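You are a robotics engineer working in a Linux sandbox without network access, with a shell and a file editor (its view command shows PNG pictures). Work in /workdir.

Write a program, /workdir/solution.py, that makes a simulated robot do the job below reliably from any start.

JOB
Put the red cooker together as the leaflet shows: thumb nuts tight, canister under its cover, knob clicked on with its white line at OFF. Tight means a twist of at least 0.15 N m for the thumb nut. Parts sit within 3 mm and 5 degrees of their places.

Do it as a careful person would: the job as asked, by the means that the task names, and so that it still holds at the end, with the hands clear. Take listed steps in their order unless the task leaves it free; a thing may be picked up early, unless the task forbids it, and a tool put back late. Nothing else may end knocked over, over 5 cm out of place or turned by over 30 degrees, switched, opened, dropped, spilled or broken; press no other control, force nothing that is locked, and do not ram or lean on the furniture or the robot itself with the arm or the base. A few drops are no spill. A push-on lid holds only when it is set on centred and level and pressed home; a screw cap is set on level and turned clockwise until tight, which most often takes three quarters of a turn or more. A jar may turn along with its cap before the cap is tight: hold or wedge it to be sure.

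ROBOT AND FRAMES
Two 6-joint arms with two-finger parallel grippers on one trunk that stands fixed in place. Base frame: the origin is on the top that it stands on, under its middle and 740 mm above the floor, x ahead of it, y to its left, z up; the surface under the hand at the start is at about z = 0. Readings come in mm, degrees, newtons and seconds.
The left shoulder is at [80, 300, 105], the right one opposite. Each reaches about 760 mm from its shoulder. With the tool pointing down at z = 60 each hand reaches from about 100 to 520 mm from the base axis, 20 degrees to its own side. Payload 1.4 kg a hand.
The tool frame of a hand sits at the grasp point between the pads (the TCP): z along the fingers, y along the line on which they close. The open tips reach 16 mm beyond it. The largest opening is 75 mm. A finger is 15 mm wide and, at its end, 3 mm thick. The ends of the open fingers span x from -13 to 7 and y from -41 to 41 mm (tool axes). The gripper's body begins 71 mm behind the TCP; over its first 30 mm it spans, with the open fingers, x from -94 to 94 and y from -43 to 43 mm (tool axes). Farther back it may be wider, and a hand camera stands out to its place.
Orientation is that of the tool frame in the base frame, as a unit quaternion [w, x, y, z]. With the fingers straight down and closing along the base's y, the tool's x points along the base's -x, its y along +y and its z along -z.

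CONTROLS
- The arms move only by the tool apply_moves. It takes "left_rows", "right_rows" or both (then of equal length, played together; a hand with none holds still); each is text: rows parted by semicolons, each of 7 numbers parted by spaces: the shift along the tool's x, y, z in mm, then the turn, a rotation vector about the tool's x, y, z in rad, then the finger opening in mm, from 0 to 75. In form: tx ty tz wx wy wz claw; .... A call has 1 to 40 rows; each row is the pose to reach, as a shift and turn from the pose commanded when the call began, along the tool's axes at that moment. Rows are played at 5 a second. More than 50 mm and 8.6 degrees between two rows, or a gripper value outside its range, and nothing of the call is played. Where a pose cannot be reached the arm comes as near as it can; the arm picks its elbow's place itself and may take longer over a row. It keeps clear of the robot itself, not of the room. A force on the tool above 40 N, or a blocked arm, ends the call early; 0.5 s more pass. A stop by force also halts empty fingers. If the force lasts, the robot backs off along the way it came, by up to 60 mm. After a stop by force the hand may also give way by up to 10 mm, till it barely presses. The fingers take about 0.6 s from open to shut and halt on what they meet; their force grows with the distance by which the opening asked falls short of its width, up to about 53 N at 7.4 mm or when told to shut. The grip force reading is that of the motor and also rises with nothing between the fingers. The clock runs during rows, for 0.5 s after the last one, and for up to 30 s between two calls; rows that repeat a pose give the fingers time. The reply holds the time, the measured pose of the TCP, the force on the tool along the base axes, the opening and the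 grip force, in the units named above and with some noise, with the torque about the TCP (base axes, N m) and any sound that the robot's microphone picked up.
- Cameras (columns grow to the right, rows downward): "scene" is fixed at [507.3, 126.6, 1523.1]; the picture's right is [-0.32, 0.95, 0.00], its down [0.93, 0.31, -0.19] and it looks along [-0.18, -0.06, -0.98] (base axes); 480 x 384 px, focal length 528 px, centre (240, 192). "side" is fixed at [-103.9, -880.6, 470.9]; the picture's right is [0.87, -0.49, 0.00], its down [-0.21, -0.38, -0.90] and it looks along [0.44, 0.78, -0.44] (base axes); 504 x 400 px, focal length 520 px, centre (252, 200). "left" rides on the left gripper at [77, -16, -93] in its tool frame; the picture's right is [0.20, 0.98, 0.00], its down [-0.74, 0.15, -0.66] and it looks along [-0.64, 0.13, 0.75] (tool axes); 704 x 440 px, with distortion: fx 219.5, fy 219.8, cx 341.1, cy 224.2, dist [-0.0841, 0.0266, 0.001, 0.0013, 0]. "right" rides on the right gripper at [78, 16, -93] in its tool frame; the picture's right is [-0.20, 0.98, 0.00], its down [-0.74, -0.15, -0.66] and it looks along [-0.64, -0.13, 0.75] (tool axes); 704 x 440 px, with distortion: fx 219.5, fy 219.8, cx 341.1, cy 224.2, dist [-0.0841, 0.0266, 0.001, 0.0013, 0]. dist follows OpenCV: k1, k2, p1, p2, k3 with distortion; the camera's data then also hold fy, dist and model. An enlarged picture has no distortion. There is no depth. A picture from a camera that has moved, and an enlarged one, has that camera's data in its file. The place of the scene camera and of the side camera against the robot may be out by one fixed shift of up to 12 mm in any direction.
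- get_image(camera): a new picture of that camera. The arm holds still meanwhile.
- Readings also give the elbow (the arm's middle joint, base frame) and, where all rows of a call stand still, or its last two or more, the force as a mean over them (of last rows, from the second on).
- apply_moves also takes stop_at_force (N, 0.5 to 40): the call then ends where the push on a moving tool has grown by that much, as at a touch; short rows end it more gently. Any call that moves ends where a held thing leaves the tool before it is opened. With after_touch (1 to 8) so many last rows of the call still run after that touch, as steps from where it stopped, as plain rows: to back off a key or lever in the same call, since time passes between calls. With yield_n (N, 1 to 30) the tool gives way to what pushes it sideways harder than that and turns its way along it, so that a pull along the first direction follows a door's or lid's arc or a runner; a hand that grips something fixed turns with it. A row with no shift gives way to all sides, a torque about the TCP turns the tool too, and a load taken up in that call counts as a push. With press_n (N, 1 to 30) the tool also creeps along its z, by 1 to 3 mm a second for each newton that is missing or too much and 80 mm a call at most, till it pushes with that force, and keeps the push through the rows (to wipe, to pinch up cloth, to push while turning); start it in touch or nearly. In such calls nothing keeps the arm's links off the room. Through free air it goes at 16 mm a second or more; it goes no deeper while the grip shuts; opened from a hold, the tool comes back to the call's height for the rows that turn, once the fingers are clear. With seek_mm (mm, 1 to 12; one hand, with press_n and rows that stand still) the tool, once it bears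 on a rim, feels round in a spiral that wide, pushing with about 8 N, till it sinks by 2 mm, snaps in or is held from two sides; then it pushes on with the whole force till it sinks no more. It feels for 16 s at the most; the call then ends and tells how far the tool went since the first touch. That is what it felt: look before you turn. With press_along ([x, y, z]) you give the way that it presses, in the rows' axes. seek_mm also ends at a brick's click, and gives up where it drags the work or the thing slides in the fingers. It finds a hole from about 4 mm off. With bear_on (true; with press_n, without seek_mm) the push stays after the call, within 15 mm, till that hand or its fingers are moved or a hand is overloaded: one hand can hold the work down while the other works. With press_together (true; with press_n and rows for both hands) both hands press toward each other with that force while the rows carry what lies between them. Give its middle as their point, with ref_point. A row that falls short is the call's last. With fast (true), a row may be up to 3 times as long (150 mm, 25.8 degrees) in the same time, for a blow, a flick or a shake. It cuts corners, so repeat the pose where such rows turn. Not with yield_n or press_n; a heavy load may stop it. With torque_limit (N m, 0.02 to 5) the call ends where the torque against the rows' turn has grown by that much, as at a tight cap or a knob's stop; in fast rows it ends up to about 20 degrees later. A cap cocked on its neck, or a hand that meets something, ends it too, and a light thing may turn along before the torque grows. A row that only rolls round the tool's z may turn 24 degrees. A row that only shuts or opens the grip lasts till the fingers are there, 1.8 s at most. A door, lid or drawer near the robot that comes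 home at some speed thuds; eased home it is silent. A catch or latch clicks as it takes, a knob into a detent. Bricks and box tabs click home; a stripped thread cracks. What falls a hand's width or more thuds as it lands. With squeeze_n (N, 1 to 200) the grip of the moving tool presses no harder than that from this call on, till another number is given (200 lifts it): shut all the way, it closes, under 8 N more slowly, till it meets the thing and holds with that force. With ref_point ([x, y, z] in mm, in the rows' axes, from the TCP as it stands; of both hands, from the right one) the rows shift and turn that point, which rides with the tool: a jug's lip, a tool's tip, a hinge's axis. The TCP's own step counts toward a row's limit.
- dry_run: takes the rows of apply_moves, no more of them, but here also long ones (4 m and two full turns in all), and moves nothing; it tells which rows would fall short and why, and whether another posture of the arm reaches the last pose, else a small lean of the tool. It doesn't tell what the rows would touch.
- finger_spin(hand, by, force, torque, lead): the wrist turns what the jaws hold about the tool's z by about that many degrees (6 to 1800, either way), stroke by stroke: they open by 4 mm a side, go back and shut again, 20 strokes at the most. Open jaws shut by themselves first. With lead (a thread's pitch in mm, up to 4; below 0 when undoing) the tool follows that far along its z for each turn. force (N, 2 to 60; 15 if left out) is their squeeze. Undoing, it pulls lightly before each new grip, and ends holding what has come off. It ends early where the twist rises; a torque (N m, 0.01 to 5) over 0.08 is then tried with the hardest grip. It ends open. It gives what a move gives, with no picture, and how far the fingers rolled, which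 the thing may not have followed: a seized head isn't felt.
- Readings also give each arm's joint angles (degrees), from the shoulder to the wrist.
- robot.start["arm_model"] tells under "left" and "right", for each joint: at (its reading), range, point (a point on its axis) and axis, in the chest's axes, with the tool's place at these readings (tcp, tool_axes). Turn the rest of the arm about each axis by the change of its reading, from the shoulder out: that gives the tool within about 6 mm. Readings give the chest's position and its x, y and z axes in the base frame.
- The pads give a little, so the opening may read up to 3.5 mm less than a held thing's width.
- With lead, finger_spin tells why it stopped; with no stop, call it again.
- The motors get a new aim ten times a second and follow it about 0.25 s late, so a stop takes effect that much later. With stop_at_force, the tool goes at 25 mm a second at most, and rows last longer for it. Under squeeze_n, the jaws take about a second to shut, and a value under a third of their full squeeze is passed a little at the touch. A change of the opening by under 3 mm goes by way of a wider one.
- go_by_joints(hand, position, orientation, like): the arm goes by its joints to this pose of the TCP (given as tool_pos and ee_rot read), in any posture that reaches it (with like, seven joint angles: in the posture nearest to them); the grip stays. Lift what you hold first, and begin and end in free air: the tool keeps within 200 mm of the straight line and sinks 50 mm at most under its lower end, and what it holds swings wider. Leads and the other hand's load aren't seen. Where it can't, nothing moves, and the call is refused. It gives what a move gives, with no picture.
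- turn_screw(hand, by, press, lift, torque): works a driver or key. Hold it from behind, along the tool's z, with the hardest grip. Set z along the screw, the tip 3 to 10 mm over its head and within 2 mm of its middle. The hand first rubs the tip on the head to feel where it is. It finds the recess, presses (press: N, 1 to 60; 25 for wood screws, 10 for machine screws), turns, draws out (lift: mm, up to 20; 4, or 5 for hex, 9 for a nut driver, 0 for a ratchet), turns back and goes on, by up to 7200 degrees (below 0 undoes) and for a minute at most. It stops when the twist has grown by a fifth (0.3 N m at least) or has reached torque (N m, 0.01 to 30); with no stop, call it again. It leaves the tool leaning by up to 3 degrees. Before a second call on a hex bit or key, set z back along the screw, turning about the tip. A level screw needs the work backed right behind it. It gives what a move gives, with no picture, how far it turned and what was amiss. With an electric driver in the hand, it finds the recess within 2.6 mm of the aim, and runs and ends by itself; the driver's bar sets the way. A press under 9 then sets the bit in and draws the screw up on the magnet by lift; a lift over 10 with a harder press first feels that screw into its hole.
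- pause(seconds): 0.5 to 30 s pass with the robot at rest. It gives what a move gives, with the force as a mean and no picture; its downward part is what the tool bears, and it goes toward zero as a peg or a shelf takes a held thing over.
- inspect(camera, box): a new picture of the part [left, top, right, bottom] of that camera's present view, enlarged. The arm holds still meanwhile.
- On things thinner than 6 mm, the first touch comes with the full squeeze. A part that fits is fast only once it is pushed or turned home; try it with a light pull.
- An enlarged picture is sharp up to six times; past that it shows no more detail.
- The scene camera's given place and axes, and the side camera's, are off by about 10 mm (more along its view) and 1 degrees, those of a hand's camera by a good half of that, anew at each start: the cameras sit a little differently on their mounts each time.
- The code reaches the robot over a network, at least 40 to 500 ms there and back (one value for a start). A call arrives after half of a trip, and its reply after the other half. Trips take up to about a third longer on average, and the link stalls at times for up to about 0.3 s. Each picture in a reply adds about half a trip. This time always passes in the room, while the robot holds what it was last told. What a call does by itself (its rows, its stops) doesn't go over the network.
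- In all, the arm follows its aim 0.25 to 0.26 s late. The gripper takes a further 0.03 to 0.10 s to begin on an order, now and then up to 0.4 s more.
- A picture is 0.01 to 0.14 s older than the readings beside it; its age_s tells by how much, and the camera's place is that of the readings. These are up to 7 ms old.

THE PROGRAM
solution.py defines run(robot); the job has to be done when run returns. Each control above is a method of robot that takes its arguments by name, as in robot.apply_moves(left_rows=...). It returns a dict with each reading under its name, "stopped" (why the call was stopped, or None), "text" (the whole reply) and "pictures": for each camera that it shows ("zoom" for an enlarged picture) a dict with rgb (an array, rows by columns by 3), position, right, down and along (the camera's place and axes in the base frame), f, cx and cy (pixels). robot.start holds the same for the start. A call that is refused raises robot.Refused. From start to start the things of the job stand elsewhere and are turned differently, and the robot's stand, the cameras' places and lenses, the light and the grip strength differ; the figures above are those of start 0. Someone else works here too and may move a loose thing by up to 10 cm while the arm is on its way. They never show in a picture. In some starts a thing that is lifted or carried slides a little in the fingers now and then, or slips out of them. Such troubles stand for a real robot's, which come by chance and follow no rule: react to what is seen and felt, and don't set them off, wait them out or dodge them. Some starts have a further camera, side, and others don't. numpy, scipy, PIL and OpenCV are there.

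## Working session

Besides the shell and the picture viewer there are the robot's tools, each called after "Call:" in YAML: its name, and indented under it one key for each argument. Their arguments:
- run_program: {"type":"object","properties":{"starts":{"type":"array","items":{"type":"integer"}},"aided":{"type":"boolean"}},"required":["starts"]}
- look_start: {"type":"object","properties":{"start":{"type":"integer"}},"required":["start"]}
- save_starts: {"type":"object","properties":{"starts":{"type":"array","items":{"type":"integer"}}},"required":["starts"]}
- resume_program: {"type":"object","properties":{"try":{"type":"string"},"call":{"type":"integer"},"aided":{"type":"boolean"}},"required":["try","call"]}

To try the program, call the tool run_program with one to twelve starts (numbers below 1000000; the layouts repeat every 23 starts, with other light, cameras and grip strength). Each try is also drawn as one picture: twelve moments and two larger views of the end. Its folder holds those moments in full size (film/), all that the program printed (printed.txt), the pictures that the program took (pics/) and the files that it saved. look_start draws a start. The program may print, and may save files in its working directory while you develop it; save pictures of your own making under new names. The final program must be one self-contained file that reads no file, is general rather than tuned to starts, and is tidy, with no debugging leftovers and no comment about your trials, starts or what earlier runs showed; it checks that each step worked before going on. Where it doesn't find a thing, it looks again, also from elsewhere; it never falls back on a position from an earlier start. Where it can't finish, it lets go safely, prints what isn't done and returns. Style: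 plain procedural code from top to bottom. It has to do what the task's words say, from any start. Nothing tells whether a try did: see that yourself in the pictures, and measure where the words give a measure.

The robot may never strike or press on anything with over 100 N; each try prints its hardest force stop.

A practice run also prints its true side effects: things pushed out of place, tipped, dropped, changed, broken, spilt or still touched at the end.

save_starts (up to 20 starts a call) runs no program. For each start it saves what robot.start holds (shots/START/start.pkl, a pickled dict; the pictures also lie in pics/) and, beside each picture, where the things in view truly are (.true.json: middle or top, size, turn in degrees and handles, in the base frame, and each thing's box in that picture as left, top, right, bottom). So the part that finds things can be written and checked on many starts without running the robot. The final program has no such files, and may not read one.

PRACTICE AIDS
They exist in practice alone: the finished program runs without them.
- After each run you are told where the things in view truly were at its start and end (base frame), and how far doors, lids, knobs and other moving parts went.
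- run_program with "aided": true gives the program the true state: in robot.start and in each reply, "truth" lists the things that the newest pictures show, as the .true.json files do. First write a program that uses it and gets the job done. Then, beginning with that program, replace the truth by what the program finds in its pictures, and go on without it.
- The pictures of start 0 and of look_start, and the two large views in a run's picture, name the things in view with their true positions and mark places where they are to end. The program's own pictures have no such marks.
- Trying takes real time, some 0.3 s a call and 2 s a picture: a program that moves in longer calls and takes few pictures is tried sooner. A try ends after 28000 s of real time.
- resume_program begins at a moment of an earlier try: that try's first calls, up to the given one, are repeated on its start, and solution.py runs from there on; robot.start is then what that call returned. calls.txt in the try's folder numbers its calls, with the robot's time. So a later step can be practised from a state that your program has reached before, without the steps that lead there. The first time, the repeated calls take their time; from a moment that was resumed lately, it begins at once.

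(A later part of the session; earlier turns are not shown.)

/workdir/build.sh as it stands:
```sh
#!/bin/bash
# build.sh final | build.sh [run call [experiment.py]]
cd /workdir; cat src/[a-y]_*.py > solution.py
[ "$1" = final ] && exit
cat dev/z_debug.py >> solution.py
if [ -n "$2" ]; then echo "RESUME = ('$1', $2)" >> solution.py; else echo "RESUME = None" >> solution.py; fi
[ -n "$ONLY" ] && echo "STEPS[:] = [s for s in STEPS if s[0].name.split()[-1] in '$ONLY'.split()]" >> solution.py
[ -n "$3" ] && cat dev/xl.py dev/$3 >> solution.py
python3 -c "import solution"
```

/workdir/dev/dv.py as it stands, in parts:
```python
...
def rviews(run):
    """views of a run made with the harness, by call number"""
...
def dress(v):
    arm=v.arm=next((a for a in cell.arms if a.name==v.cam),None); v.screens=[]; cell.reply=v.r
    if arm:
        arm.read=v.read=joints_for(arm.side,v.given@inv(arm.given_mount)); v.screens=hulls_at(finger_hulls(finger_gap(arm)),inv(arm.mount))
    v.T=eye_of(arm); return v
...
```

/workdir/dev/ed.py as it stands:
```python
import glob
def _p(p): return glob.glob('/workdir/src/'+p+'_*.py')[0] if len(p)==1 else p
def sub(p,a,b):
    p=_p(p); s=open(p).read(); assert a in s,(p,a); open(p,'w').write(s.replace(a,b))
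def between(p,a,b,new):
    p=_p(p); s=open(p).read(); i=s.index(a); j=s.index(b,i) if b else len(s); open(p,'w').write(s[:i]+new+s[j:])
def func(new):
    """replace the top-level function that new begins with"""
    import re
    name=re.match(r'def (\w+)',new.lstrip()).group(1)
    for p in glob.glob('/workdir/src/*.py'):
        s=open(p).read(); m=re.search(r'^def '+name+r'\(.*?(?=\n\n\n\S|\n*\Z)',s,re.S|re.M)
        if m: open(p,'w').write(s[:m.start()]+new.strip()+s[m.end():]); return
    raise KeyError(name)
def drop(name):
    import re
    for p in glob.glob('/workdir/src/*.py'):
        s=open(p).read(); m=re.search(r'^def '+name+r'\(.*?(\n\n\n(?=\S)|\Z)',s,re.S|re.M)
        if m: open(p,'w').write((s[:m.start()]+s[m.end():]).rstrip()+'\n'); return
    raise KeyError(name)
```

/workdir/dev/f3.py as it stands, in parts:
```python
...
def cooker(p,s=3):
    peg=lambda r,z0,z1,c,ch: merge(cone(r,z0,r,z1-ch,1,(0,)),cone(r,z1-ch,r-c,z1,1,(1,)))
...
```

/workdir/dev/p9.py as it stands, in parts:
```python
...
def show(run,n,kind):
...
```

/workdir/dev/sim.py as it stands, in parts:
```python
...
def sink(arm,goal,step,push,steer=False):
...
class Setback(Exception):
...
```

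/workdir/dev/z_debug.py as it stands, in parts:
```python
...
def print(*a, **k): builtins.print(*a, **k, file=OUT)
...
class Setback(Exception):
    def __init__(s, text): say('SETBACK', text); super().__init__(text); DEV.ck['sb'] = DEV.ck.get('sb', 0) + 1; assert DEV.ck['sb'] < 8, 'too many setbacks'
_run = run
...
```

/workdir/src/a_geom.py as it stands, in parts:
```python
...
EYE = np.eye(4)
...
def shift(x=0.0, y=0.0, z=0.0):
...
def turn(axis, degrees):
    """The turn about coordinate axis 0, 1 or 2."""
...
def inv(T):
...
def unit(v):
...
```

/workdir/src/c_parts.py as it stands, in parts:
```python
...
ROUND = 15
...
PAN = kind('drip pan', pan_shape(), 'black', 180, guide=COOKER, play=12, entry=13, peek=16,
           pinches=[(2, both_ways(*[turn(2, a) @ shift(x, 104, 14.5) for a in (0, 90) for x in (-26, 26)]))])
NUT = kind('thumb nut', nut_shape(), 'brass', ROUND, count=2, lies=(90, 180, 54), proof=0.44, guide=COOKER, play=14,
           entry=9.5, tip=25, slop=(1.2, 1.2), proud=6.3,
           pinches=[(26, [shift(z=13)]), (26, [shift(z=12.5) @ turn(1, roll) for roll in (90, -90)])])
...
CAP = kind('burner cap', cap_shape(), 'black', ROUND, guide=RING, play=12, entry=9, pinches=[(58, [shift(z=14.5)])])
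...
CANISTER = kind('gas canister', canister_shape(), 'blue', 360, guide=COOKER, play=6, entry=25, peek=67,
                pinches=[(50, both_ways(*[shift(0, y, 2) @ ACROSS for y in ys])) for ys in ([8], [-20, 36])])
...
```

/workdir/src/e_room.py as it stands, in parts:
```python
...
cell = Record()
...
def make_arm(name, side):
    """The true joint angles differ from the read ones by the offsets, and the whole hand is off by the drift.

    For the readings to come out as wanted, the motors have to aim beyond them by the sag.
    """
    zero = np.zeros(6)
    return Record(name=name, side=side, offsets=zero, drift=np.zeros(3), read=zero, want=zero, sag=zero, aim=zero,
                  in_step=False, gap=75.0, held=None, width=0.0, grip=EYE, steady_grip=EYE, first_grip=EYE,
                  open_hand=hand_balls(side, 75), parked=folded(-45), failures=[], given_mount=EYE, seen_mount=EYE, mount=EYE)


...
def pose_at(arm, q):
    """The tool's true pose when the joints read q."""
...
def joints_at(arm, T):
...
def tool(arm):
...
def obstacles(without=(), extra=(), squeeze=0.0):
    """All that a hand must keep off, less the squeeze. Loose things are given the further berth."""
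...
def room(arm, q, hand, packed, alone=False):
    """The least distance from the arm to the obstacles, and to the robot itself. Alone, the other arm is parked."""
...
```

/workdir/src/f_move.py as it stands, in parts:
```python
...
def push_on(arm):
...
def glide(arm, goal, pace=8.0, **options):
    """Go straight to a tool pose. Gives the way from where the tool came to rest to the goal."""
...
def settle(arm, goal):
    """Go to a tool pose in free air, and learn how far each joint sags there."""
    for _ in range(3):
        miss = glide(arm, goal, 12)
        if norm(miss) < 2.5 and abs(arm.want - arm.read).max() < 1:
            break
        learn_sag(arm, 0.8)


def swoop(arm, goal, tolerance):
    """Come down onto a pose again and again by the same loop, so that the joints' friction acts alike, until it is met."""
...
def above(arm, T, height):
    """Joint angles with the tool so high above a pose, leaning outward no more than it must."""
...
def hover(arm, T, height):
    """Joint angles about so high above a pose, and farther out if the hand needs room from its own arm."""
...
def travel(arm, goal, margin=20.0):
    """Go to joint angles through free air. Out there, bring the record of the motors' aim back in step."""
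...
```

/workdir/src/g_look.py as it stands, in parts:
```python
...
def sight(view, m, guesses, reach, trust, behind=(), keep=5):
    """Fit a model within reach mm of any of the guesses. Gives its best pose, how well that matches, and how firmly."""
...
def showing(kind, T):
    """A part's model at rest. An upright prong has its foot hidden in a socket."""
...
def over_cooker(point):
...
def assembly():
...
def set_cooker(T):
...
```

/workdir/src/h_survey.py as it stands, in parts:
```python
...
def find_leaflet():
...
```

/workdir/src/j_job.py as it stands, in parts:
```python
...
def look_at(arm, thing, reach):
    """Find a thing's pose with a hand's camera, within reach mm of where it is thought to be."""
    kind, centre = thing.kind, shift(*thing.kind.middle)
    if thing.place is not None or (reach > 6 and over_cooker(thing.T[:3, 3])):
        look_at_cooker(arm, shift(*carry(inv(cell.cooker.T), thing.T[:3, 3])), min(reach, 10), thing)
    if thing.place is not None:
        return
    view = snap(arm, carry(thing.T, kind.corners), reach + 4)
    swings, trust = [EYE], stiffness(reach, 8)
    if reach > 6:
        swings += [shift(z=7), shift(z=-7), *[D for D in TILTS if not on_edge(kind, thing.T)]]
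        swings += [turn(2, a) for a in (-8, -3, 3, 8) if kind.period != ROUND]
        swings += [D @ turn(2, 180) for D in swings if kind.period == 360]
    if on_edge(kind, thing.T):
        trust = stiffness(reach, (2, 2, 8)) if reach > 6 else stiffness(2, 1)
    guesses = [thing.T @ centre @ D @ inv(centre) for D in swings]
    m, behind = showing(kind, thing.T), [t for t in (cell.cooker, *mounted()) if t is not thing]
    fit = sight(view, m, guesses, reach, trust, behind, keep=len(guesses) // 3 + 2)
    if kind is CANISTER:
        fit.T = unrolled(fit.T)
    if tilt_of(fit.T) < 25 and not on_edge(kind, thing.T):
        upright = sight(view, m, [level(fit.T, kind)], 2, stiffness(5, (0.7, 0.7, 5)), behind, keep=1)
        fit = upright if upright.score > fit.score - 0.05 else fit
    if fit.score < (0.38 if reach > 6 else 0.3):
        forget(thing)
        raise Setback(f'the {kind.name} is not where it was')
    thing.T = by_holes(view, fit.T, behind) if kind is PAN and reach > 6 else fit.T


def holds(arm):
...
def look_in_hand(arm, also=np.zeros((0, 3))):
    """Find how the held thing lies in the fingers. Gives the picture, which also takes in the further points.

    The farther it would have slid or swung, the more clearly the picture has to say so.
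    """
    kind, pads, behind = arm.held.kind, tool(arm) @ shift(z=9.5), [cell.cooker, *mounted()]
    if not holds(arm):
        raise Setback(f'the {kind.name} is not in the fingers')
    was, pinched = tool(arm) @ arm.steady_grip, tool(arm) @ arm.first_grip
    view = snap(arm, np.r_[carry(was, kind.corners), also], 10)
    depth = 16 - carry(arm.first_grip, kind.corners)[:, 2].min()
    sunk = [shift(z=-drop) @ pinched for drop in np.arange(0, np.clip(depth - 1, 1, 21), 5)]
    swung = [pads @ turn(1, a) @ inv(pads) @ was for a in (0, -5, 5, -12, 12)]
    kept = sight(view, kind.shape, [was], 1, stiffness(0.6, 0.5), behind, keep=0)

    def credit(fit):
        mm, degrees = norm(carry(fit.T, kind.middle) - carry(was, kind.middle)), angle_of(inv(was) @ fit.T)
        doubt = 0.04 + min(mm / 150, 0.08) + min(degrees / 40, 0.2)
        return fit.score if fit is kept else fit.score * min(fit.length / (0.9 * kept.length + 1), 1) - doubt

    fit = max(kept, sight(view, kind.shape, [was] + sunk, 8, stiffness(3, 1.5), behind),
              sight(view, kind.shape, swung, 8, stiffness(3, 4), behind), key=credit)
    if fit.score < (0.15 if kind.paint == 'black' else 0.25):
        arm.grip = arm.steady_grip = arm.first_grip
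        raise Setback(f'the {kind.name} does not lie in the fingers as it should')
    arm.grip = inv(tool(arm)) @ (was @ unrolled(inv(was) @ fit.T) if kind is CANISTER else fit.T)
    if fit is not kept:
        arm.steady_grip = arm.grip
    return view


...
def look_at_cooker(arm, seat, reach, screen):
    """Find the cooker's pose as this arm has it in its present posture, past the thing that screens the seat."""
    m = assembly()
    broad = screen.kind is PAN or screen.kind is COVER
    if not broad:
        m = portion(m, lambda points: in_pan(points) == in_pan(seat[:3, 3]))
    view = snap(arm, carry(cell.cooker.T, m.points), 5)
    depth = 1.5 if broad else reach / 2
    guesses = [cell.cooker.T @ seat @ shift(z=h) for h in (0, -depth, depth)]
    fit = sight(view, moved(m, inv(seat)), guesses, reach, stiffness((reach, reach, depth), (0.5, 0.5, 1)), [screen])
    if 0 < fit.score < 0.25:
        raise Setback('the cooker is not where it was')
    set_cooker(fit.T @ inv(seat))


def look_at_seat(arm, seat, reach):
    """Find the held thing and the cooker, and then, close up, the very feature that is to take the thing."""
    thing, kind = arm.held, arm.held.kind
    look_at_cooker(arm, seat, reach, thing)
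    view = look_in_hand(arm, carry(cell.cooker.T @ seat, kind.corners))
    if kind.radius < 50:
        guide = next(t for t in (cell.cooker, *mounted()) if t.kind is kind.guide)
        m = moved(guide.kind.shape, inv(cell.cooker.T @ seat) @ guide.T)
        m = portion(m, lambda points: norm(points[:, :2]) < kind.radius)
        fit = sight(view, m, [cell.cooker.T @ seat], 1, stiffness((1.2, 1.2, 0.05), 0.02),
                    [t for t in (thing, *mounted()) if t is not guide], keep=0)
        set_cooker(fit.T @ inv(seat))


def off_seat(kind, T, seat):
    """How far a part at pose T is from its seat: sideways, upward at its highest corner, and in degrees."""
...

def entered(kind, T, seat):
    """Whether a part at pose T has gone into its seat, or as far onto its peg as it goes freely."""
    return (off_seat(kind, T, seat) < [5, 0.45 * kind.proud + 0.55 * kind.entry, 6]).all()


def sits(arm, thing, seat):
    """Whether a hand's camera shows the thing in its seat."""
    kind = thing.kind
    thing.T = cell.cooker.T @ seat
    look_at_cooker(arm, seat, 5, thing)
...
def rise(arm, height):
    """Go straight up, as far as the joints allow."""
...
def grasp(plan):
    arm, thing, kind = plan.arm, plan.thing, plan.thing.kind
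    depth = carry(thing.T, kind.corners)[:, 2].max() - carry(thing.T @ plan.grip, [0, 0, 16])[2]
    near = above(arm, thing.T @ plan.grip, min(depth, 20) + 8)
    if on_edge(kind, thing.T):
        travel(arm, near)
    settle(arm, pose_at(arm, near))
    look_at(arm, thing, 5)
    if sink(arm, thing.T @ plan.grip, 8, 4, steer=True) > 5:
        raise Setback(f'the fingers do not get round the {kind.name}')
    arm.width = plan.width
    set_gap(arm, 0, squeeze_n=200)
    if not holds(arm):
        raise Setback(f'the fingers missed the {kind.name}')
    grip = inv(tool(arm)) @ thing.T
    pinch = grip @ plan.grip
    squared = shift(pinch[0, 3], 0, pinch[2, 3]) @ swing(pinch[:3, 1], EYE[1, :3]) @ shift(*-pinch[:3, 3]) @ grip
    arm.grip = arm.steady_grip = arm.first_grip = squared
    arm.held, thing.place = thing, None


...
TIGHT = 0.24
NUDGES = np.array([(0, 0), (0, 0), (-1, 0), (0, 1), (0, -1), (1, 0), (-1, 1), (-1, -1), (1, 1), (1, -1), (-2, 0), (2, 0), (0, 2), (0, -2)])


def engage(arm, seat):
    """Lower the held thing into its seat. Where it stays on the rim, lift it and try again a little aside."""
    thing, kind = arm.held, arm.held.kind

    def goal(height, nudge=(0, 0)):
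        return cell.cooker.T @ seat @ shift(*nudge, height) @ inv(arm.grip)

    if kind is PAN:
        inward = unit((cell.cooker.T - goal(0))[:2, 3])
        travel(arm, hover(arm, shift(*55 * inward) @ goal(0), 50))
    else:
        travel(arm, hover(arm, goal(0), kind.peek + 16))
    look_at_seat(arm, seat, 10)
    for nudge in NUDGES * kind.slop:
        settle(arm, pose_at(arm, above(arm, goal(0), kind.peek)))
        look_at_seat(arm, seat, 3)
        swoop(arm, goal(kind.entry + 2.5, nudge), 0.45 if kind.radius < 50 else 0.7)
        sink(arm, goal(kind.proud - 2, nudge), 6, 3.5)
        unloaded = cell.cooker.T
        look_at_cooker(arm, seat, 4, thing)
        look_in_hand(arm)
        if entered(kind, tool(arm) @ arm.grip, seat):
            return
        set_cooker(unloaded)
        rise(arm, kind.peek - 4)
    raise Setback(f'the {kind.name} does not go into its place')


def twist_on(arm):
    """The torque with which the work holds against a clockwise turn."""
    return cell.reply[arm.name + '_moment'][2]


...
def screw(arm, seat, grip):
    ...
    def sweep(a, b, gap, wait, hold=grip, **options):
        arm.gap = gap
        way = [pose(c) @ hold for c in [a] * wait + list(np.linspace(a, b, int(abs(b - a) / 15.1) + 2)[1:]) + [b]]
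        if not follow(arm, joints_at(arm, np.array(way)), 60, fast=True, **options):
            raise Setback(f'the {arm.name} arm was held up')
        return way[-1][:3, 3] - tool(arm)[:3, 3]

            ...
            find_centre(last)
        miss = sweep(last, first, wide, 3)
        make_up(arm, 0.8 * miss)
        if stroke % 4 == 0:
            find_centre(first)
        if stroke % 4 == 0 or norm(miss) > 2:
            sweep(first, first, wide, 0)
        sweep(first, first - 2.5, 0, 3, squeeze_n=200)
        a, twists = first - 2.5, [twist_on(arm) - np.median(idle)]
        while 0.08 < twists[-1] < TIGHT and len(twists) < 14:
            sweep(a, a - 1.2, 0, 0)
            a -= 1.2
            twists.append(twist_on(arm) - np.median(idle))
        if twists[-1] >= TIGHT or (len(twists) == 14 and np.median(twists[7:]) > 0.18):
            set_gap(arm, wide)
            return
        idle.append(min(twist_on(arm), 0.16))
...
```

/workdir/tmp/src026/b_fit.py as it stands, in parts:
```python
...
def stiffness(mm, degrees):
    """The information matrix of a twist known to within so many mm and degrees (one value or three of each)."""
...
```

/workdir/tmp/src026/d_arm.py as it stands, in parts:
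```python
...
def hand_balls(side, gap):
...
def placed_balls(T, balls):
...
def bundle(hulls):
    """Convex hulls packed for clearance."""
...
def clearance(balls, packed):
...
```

```bash
cd /workdir/dev && cat > r3.py <<'E'
from ed import *
sub('f','''        miss = glide(arm, goal, 12)
''','''        miss = glide(arm, goal, 12)
        if push_on(arm) > 12:
            raise Setback(f'the {arm.name} hand has met something')
''')
sub('e','steady_grip=EYE, first_grip=EYE,','steady_grip=EYE, steady_score=0.0, first_grip=EYE,')
sub('j','''        swings += [turn(2, a) for a in (-8, -3, 3, 8) if kind.period != ROUND]
''','''        swings += [turn(2, a) for a in (-8, -3, 3, 8) if kind.period != ROUND]
        swings += [shift(y=y) for y in (-18, -9, 9, 18) if kind is CANISTER]
''')
sub('j','''    kept = sight(view, kind.shape, [was], 1,''','''    m = showing(kind, was) if over_cooker(was[:3, 3]) else kind.shape
    kept = sight(view, m, [was], 1,''')
sub('j','''    fit = max(kept, sight(view, kind.shape, [was] + sunk, 8, stiffness(3, 1.5), behind),
              sight(view, kind.shape, swung,''','''    fit = max(kept, sight(view, m, [was] + sunk, 8, stiffness(3, 1.5), behind),
              sight(view, m, swung,''')
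sub('j','''    if fit is not kept:
        arm.steady_grip = arm.grip
''','''    if fit is not kept or fit.score > arm.steady_score:
        arm.steady_grip, arm.steady_score = arm.grip, fit.score
''')
sub('j','''    arm.held, thing.place = thing, None
''','''    arm.held, arm.steady_score, thing.place = thing, 0.0, None
''')
sub('j','''    if not broad:
        m = portion''','''    if screen.kind.radius < 50:
        m = portion''')
func('''
def entered(kind, T, seat):
    """Whether a part at pose T has gone into its seat, or as far onto its peg as it goes freely.

    The canister has play along its bay and so has to be nearer.
    """
    limits = 2 if kind is CANISTER else 5, kind.proud + 1.1 if kind.proud else 0.55 * kind.entry, 6
    return (off_seat(kind, T, seat) < limits).all()
''')
between('j','NUDGES = ','def twist_on','''NUDGES = np.array([(0, 0), (0, 0), (0, -1), (0, 1), (0, 0), (-1, 0), (1, 0), (0, -2), (0, 2),
                   (-1, 1), (1, -1), (-1, -1), (1, 1), (-2, 0), (2, 0)])


def engage(plan, seat):
    """Lower the held thing into its seat. Where it stays on the rim, lift it and try again, allowing for how it missed.

    The canister goes down a little forward, till its end is past the stop behind it.
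    """
    arm, thing, kind = plan.arm, plan.thing, plan.thing.kind
    bias, forward = np.zeros(2), np.array([0, -4 * (kind is CANISTER)])

    def goal(height, aside=(0, 0)):
        return cell.cooker.T @ seat @ shift(*aside, height) @ inv(arm.grip)

    if kind is PAN:
        inward = unit((cell.cooker.T - goal(0))[:2, 3])
        travel(arm, hover(arm, shift(*55 * inward) @ goal(0), 50))
    else:
        travel(arm, hover(arm, goal(0), kind.peek + 16))
    look_at_seat(arm, seat, 10)
    for nudge in NUDGES * kind.slop:
        if min(room(arm, joints_at(arm, goal(0)), hand_balls(arm.side, arm.width), obstacles())) < -6:
            raise Setback(f'the {kind.name} has slid too far in the fingers')
        settle(arm, pose_at(arm, above(arm, goal(0), kind.peek)))
        look_at_seat(arm, seat, 3)
        swoop(arm, goal(kind.entry + 2.5, nudge - bias + forward), 0.45 if kind.radius < 50 else 0.7)
        if forward.any():
            sink(arm, goal(16, nudge - bias + forward), 6, 3.5)
        sink(arm, goal(kind.proud - 2, nudge - bias), 6, 3.5)
        unloaded = cell.cooker.T
        look_at_cooker(arm, seat, 4, thing)
        look_in_hand(arm)
        if entered(kind, tool(arm) @ arm.grip, seat):
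            return
        if off_seat(kind, tool(arm) @ arm.grip, seat)[2] < 5:
            bias += 0.5 * np.clip((inv(cell.cooker.T @ seat) @ tool(arm) @ arm.grip)[:2, 3] - nudge, -3, 3)
        set_cooker(unloaded)
        rise(arm, kind.peek - 4)
    raise Setback(f'the {kind.name} does not go into its place')


''')
sub('j','def engage(plan, seat):','def engage(arm, seat):')
sub('j','''    arm, thing, kind = plan.arm, plan.thing, plan.thing.kind
    bias,''','''    thing, kind = arm.held, arm.held.kind
    bias,''')
sub('j','60, fast=True, **options','11, **options')
sub('j','''        a, twists = first - 2.5,''','''        if not holds(arm):
            raise Setback('the fingers missed the thumb nut')
        a, twists = first - 2.5,''')
E
python3 r3.py; cd ..; python3 dev/tr.py 026; cat dev/sim.py | head -60
```

```text
46 nut@176r l25 w26 (-0.3 2.5) (-0.7 1.4) (0.3 -0.3)
47 nut@148l l10 w26 (-0.8 0.6) (0.7 -0.8)
47 nut@281l l5 w26 (-1.8 -0.1) (-0.5 0.8) (-0.6 1.1) (0.5 2.1) (0.0 -0.7)
47 prong@622l l15 w56.0 (-0.9 0.4) (-1.2 0.3) (-2.9 -0.2) (-0.3 2.2) (0.1 -2.1)
47 canister@849l l20 w50 (0.3 -1.8) (-1.0 -2.0)
48 prong@483r l30 w56.0 (-0.2 0.9) (-0.6 1.2) (-2.4 0.9) (-0.5 2.4) (-0.3 -0.8)
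51 nut@215r l20 w26 (-1.5 1.5) (-0.5 -0.7)
51 knob@613r l20 w11.6 (2.0 -2.1) (-1.1 0.8) (-1.5 0.3) (-3.1 1.1) (-0.4 -1.8) (0.9 -0.6)
51 canister@744l l15 w50 (0.3 -0.1) (1.1 -1.1) (0.0 -2.3)
53 nut@323l l10 w26 (-0.6 2.0) (0.5 2.7) (-1.2 0.7) (0.0 3.0) (-0.4 -1.1) (0.9 0.8)
54 knob@598r l25 w11.6 (-1.4 0.1) (0.2 -0.2)
58 pan@82l l0 w2 (2.5 1.0) (0.9 -0.2)
58 nut@128r l20 w26 (0.1 2.0) (-1.1 0.5)
58 prong@531l l20 w5.9 (0.8 2.3) (-0.4 0.4)
58 prong@576r l20 w56.0 (0.2 1.7) (0.2 -1.2) (-2.8 -0.9) (2.6 -1.0) (-0.5 -2.0) (4.2 -1.3) (-2.6 1.5) (-1.1 -3.7) (4.5 0.1) (3.3 -2.0) (-6.3 -0.3) (7.5 -0.5) (0.3 2.8)
58 prong@754l l10 w5.9 (0.5 1.5) (-0.1 0.2)
58 prong@803r l20 w56.0 (1.7 -1.2) (1.8 -1.1) (-1.4 -2.2) (2.4 -0.5) (1.4 -3.6) (3.5 -0.4) (-2.4 1.6) (-1.4 -3.6) (4.7 0.9) (3.5 -3.4) (-5.7 -2.1) (8.0 -1.1) (-0.1 3.4)
58 prong@987r l20 w56.0 (-0.2 -2.4) (0.1 -0.2)
60 nut@253r l20 w26 (-1.8 0.6) (-1.4 1.6) (-1.4 2.1) (-1.5 2.1) (-0.6 -0.7) (0.6 2.6) (-1.5 3.5) (-3.0 0.1) (0.6 2.2) (0.5 1.0)
63 nut@126r l35 w26 (1.7 2.6) (-0.3 0.8)
63 nut@331l l5 w26 (0.3 0.7) (1.1 -0.9)
63 prong@561l l25 w5.9 (2.7 2.5) (0.3 -0.3)
63 prong@608r l25 w56.0 (-0.5 -2.2) (0.3 1.8)
65 nut@157l l5 w26 (0.3 -0.3) (-2.6 -0.4) (-3.4 1.8) (-1.8 2.5) (-1.6 -0.9) (-0.6 1.0)
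65 nut@351l l15 w26 (-2.9 0.0) (-0.9 1.0)
65 prong@560r l35 w56.0 (-0.1 1.3) (0.3 -1.2) (-4.6 0.4) (0.1 1.2)
65 prong@638l l15 w56.0 (1.3 0.2) (-2.0 1.7) (-4.0 0.5) (0.4 1.8) (-1.0 -0.9) (3.9 0.1) (-3.6 1.7) (0.1 -1.4)
65 prong@793l l10 w5.9 (2.5 3.8) (0.8 0.9)
67 nut@341l l10 w26 (-0.6 1.8) (1.2 0.7)
67 prong@549r l35 w56.0 (1.0 -0.8) (0.5 1.1)
67 prong@630l l15 w56.0 (-1.7 1.7) (0.1 -0.8)
67 prong@707l l25 w56.0 (-1.8 0.6) (0.7 -1.3)
"""offline kinematic sim: python3 sim.py seed layouts..."""
from dv import *
import dv,time,json,traceback
KN = {'red cooker': COOKER, 'drip pan': PAN, 'thumb nut': NUT, 'burner base': BASE, 'flame ring': RING, 'burner cap': CAP, 'pot prong': PRONG, 'control knob': KNOB, 'blue gas canister': CANISTER, 'canister cover': COVER}
def truths(s):
    out=[]
    for f in sorted(glob.glob(f'../shots/{s}/pics/*.true.json')):
        d=json.load(open(f))
        for t in (d if isinstance(d,list) else d['things']):
            if not any(t['name']==o['name'] and t['centre']==o['centre'] for o in out): out.append(t)
    return out
def tpose(t):
    k = KN[t['name']]; x, y, z = t['centre']
    if k is COOKER: return shift(x, y) @ turn(2, t['yaw']) @ shift(-46.3)
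    return shift(x, y, z) @ turn(2, t['yaw']) @ turn(0,t['tilt'] if t['tilt']>60 else 0) @ shift(*-k.middle)
class Fake:
    Refused=KeyError
    def __init__(s,n): s.start=pickle.load(open(f'../shots/{n}/start.pkl','rb')); s.n=0
def setup(n,seed=0):
    wake(Fake(n)); R=np.random.default_rng(seed*100+n); ts=truths(n)
    cell.things=[make_thing(KN[t['name']],tpose(t)) for t in ts if t['name'] in KN]; cell.cooker=[t for t in cell.things if t.kind is COOKER][0]
    cell.middle=middle_of(cell.cooker)[1]; cell.foot=np.clip(carry(cell.cooker.T, COOKER.corners)[:, 0].max() + 15, 500, 530)
    cell.bare[:]=(abs(PLAN[...,1]-cell.middle)<570)
    for t in ts:
        if 'board' in t['name']:
            d=(abs(PLAN[...,:2]-t['centre'][:2])-[170,130]).max(-1); cell.bare&=abs(d)>10
    cell.fixtures = [hulls_at(solid(rect(-8, 32, -7, 7), -8, 16), t.T)[0] for t in loose(PRONG)]+[hulls_at(solid(rect(-28, 28, -55, 55), -37, -12), t.T)[0] for t in loose(CANISTER)]
    cell.reply=dict(cell.reply)
    for a in cell.arms:
        if seed: a.offsets=R.normal(0,1,6)*[.6,.6,.6,2,2,2]; a.drift=R.normal(0,3,3)+(links(a.side, READY)[-1] - links(a.side, READY + a.offsets)[-1])[:3, 3]
        a.read=folded(-30); start_afresh(a); a.in_step=True
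    return ts
def play(arm,aims,pace=30,**o):
    arm.aim=arm.read=np.array(aims[-1]); cell.reply[arm.name+'_finger_gap']=max(arm.gap,arm.width if arm.gap==0 else 0); return True
def screw(arm,seat,grip):
    f,l=stroke_range(arm,arm.held,seat,grip); OUT.append('s%d'%(f-l)); arm.held.T=cell.cooker.T@seat; arm.held=None; set_gap(arm,40)
_sink=sink
def sink(arm,goal,step,push,steer=False):
    if arm.held and sys._getframe(1).f_code.co_name=='set_down': goal=shift(z=12)@goal
    if sys._getframe(1).f_code.co_name=='engage': goal=shift(z=2)@goal
    return _sink(arm,goal,step,push,steer)
_sd=set_down
def set_down(plan,s=1): _sd(plan); plan.thing.T=plan.end
_ps=plan_step
def plan_step(kind,seats):
    p=_ps(kind,seats)
    if p.cost<1e9: OUT.append('%s%s:%s%.0f/%d'%('' if p.seated else '~',kind.name.split()[-1][:4],p.arm.name[0].upper(),p.cost,np.degrees(np.arcsin(-p.grip[2, 0])).round()))
    return p
class Setback(Exception):
    def __init__(s,t): OUT.append('<<%s @%s>>'%(t,'/'.join(f.name for f in traceback.extract_stack()[-4:-1]))); super().__init__(t)
def survey(*a,**k):
    for a in cell.arms: park(a)
nop=lambda *a,**k:None
OUT=[]
vars(dv).update(play=play,screw=screw,sink=sink,set_down=set_down,plan_step=plan_step,Setback=Setback,survey=survey,print=nop,ask=nop,look_at=nop,look_in_hand=nop,look_at_cooker=nop,look_at_seat=nop,sits=lambda *a:True,click_on=lambda arm,*a:let_go(arm))
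if __name__=='__main__':
    only=os.environ.get('ONLY')
    for n in sys.argv[2:]:
        setup(int(n),int(sys.argv[1])); OUT.clear(); t0=time.time()
        for kind,seats in STEPS:
```

```bash
cd /workdir/dev && cat > r4.py <<'E'
from ed import *
sub('j','''        if min(room(arm, joints_at(arm, goal(0)), hand_balls(arm.side, arm.width), obstacles())) < -6:
''','''        if clearance(placed_balls(seat @ inv(arm.grip), hand_balls(arm.side, arm.width)), bundle(assembly().hulls)) < -6:
''')
sub('/workdir/dev/z_debug.py',"DEV.ck['sb'] < 8","DEV.ck['sb'] < 11")
sub('/workdir/dev/z_debug.py',"< 4500","< 5000")
E
python3 r4.py; cat > q5.py <<'E'
from p9 import *
import dv
show('026_start53',654,CAP)
_r=restore
def restore2(run,n):
    _r(run,n); L,V=rviews(run); v=[v for v in V.values() if v.cam=='scene' and v.n>40 and v.f<900][0]; rep=cell.reply; dress(v); dv.whole_view=lambda a:v; print(cell.middle); find_leaflet(); print(cell.middle); cell.reply=rep
import p9; p9.restore=restore2
show('026_start55',264,NUT)
E
python3 q5.py; time python3 sim.py 3 3 7 9
```

```text
026_start53 3 inf 3s False
026_start53 -1 inf 2s False
026_start53 -5 6.321392274668155 3s ('left', np.int64(58), True, array([-32.33,  -0.93, 140.58,  62.99,  75.17,  38.33]), np.float64(-25.0), array([388.21, 274.14,  86.5 ]), np.float64(0.0), (np.float64(-6.416430992559853), np.float64(3.6243410157504456)))
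-89.95494033734015
-67.73353086393128
026_start55 3 6.663621978345201 5s ('right', np.int64(26), False, array([-8.  , 60.17, 46.88, 31.81, 83.91, -0.53]), np.float64(45.0), array([ 400.  , -588.19,    4.  ]), np.float64(5.0), (np.float64(5.4379768447481), np.float64(210.7535298910484)))
3 28s pan:L1/5 nut:R0/10 s150 nut:R1/25 s150 base:L0/10 ring:L0/5 cap:L0/5 pron:R1/10 pron:R1/5 pron:R1/15 pron:R2/25 ~knob:R3/5 knob:R0/10 cani:R4/15 cove:R2/25
7 36s pan:L1/0 nut:L3/35 s150 ~nut:R3/0 nut:L0/10 s150 base:L0/5 ring:L0/10 cap:L4/-25 pron:L1/5 pron:L3/0 pron:L1/15 pron:L3/15 pron:L1/10 ~knob:R2/5 knob:L0/5 cani:L2/15 cove:R2/35
9 27s pan:L1/5 nut:R0/20 s150 ~nut:R8/40 nut:R0/10 s150 base:L0/15 ring:R0/10 cap:R0/10 pron:R1/5 pron:R1/10 pron:R2/20 pron:R1/15 knob:R1/0 cani:R1/10 cove:R0/5
real	1m31.030s
user	1m30.935s
sys	0m0.064s
```

```bash
cd /workdir && ./build.sh && df -h . | tail -1 && du -sh runs
```

```text
/dev/vda        252G  9.2G   72G  12% /
7.5G	runs
```

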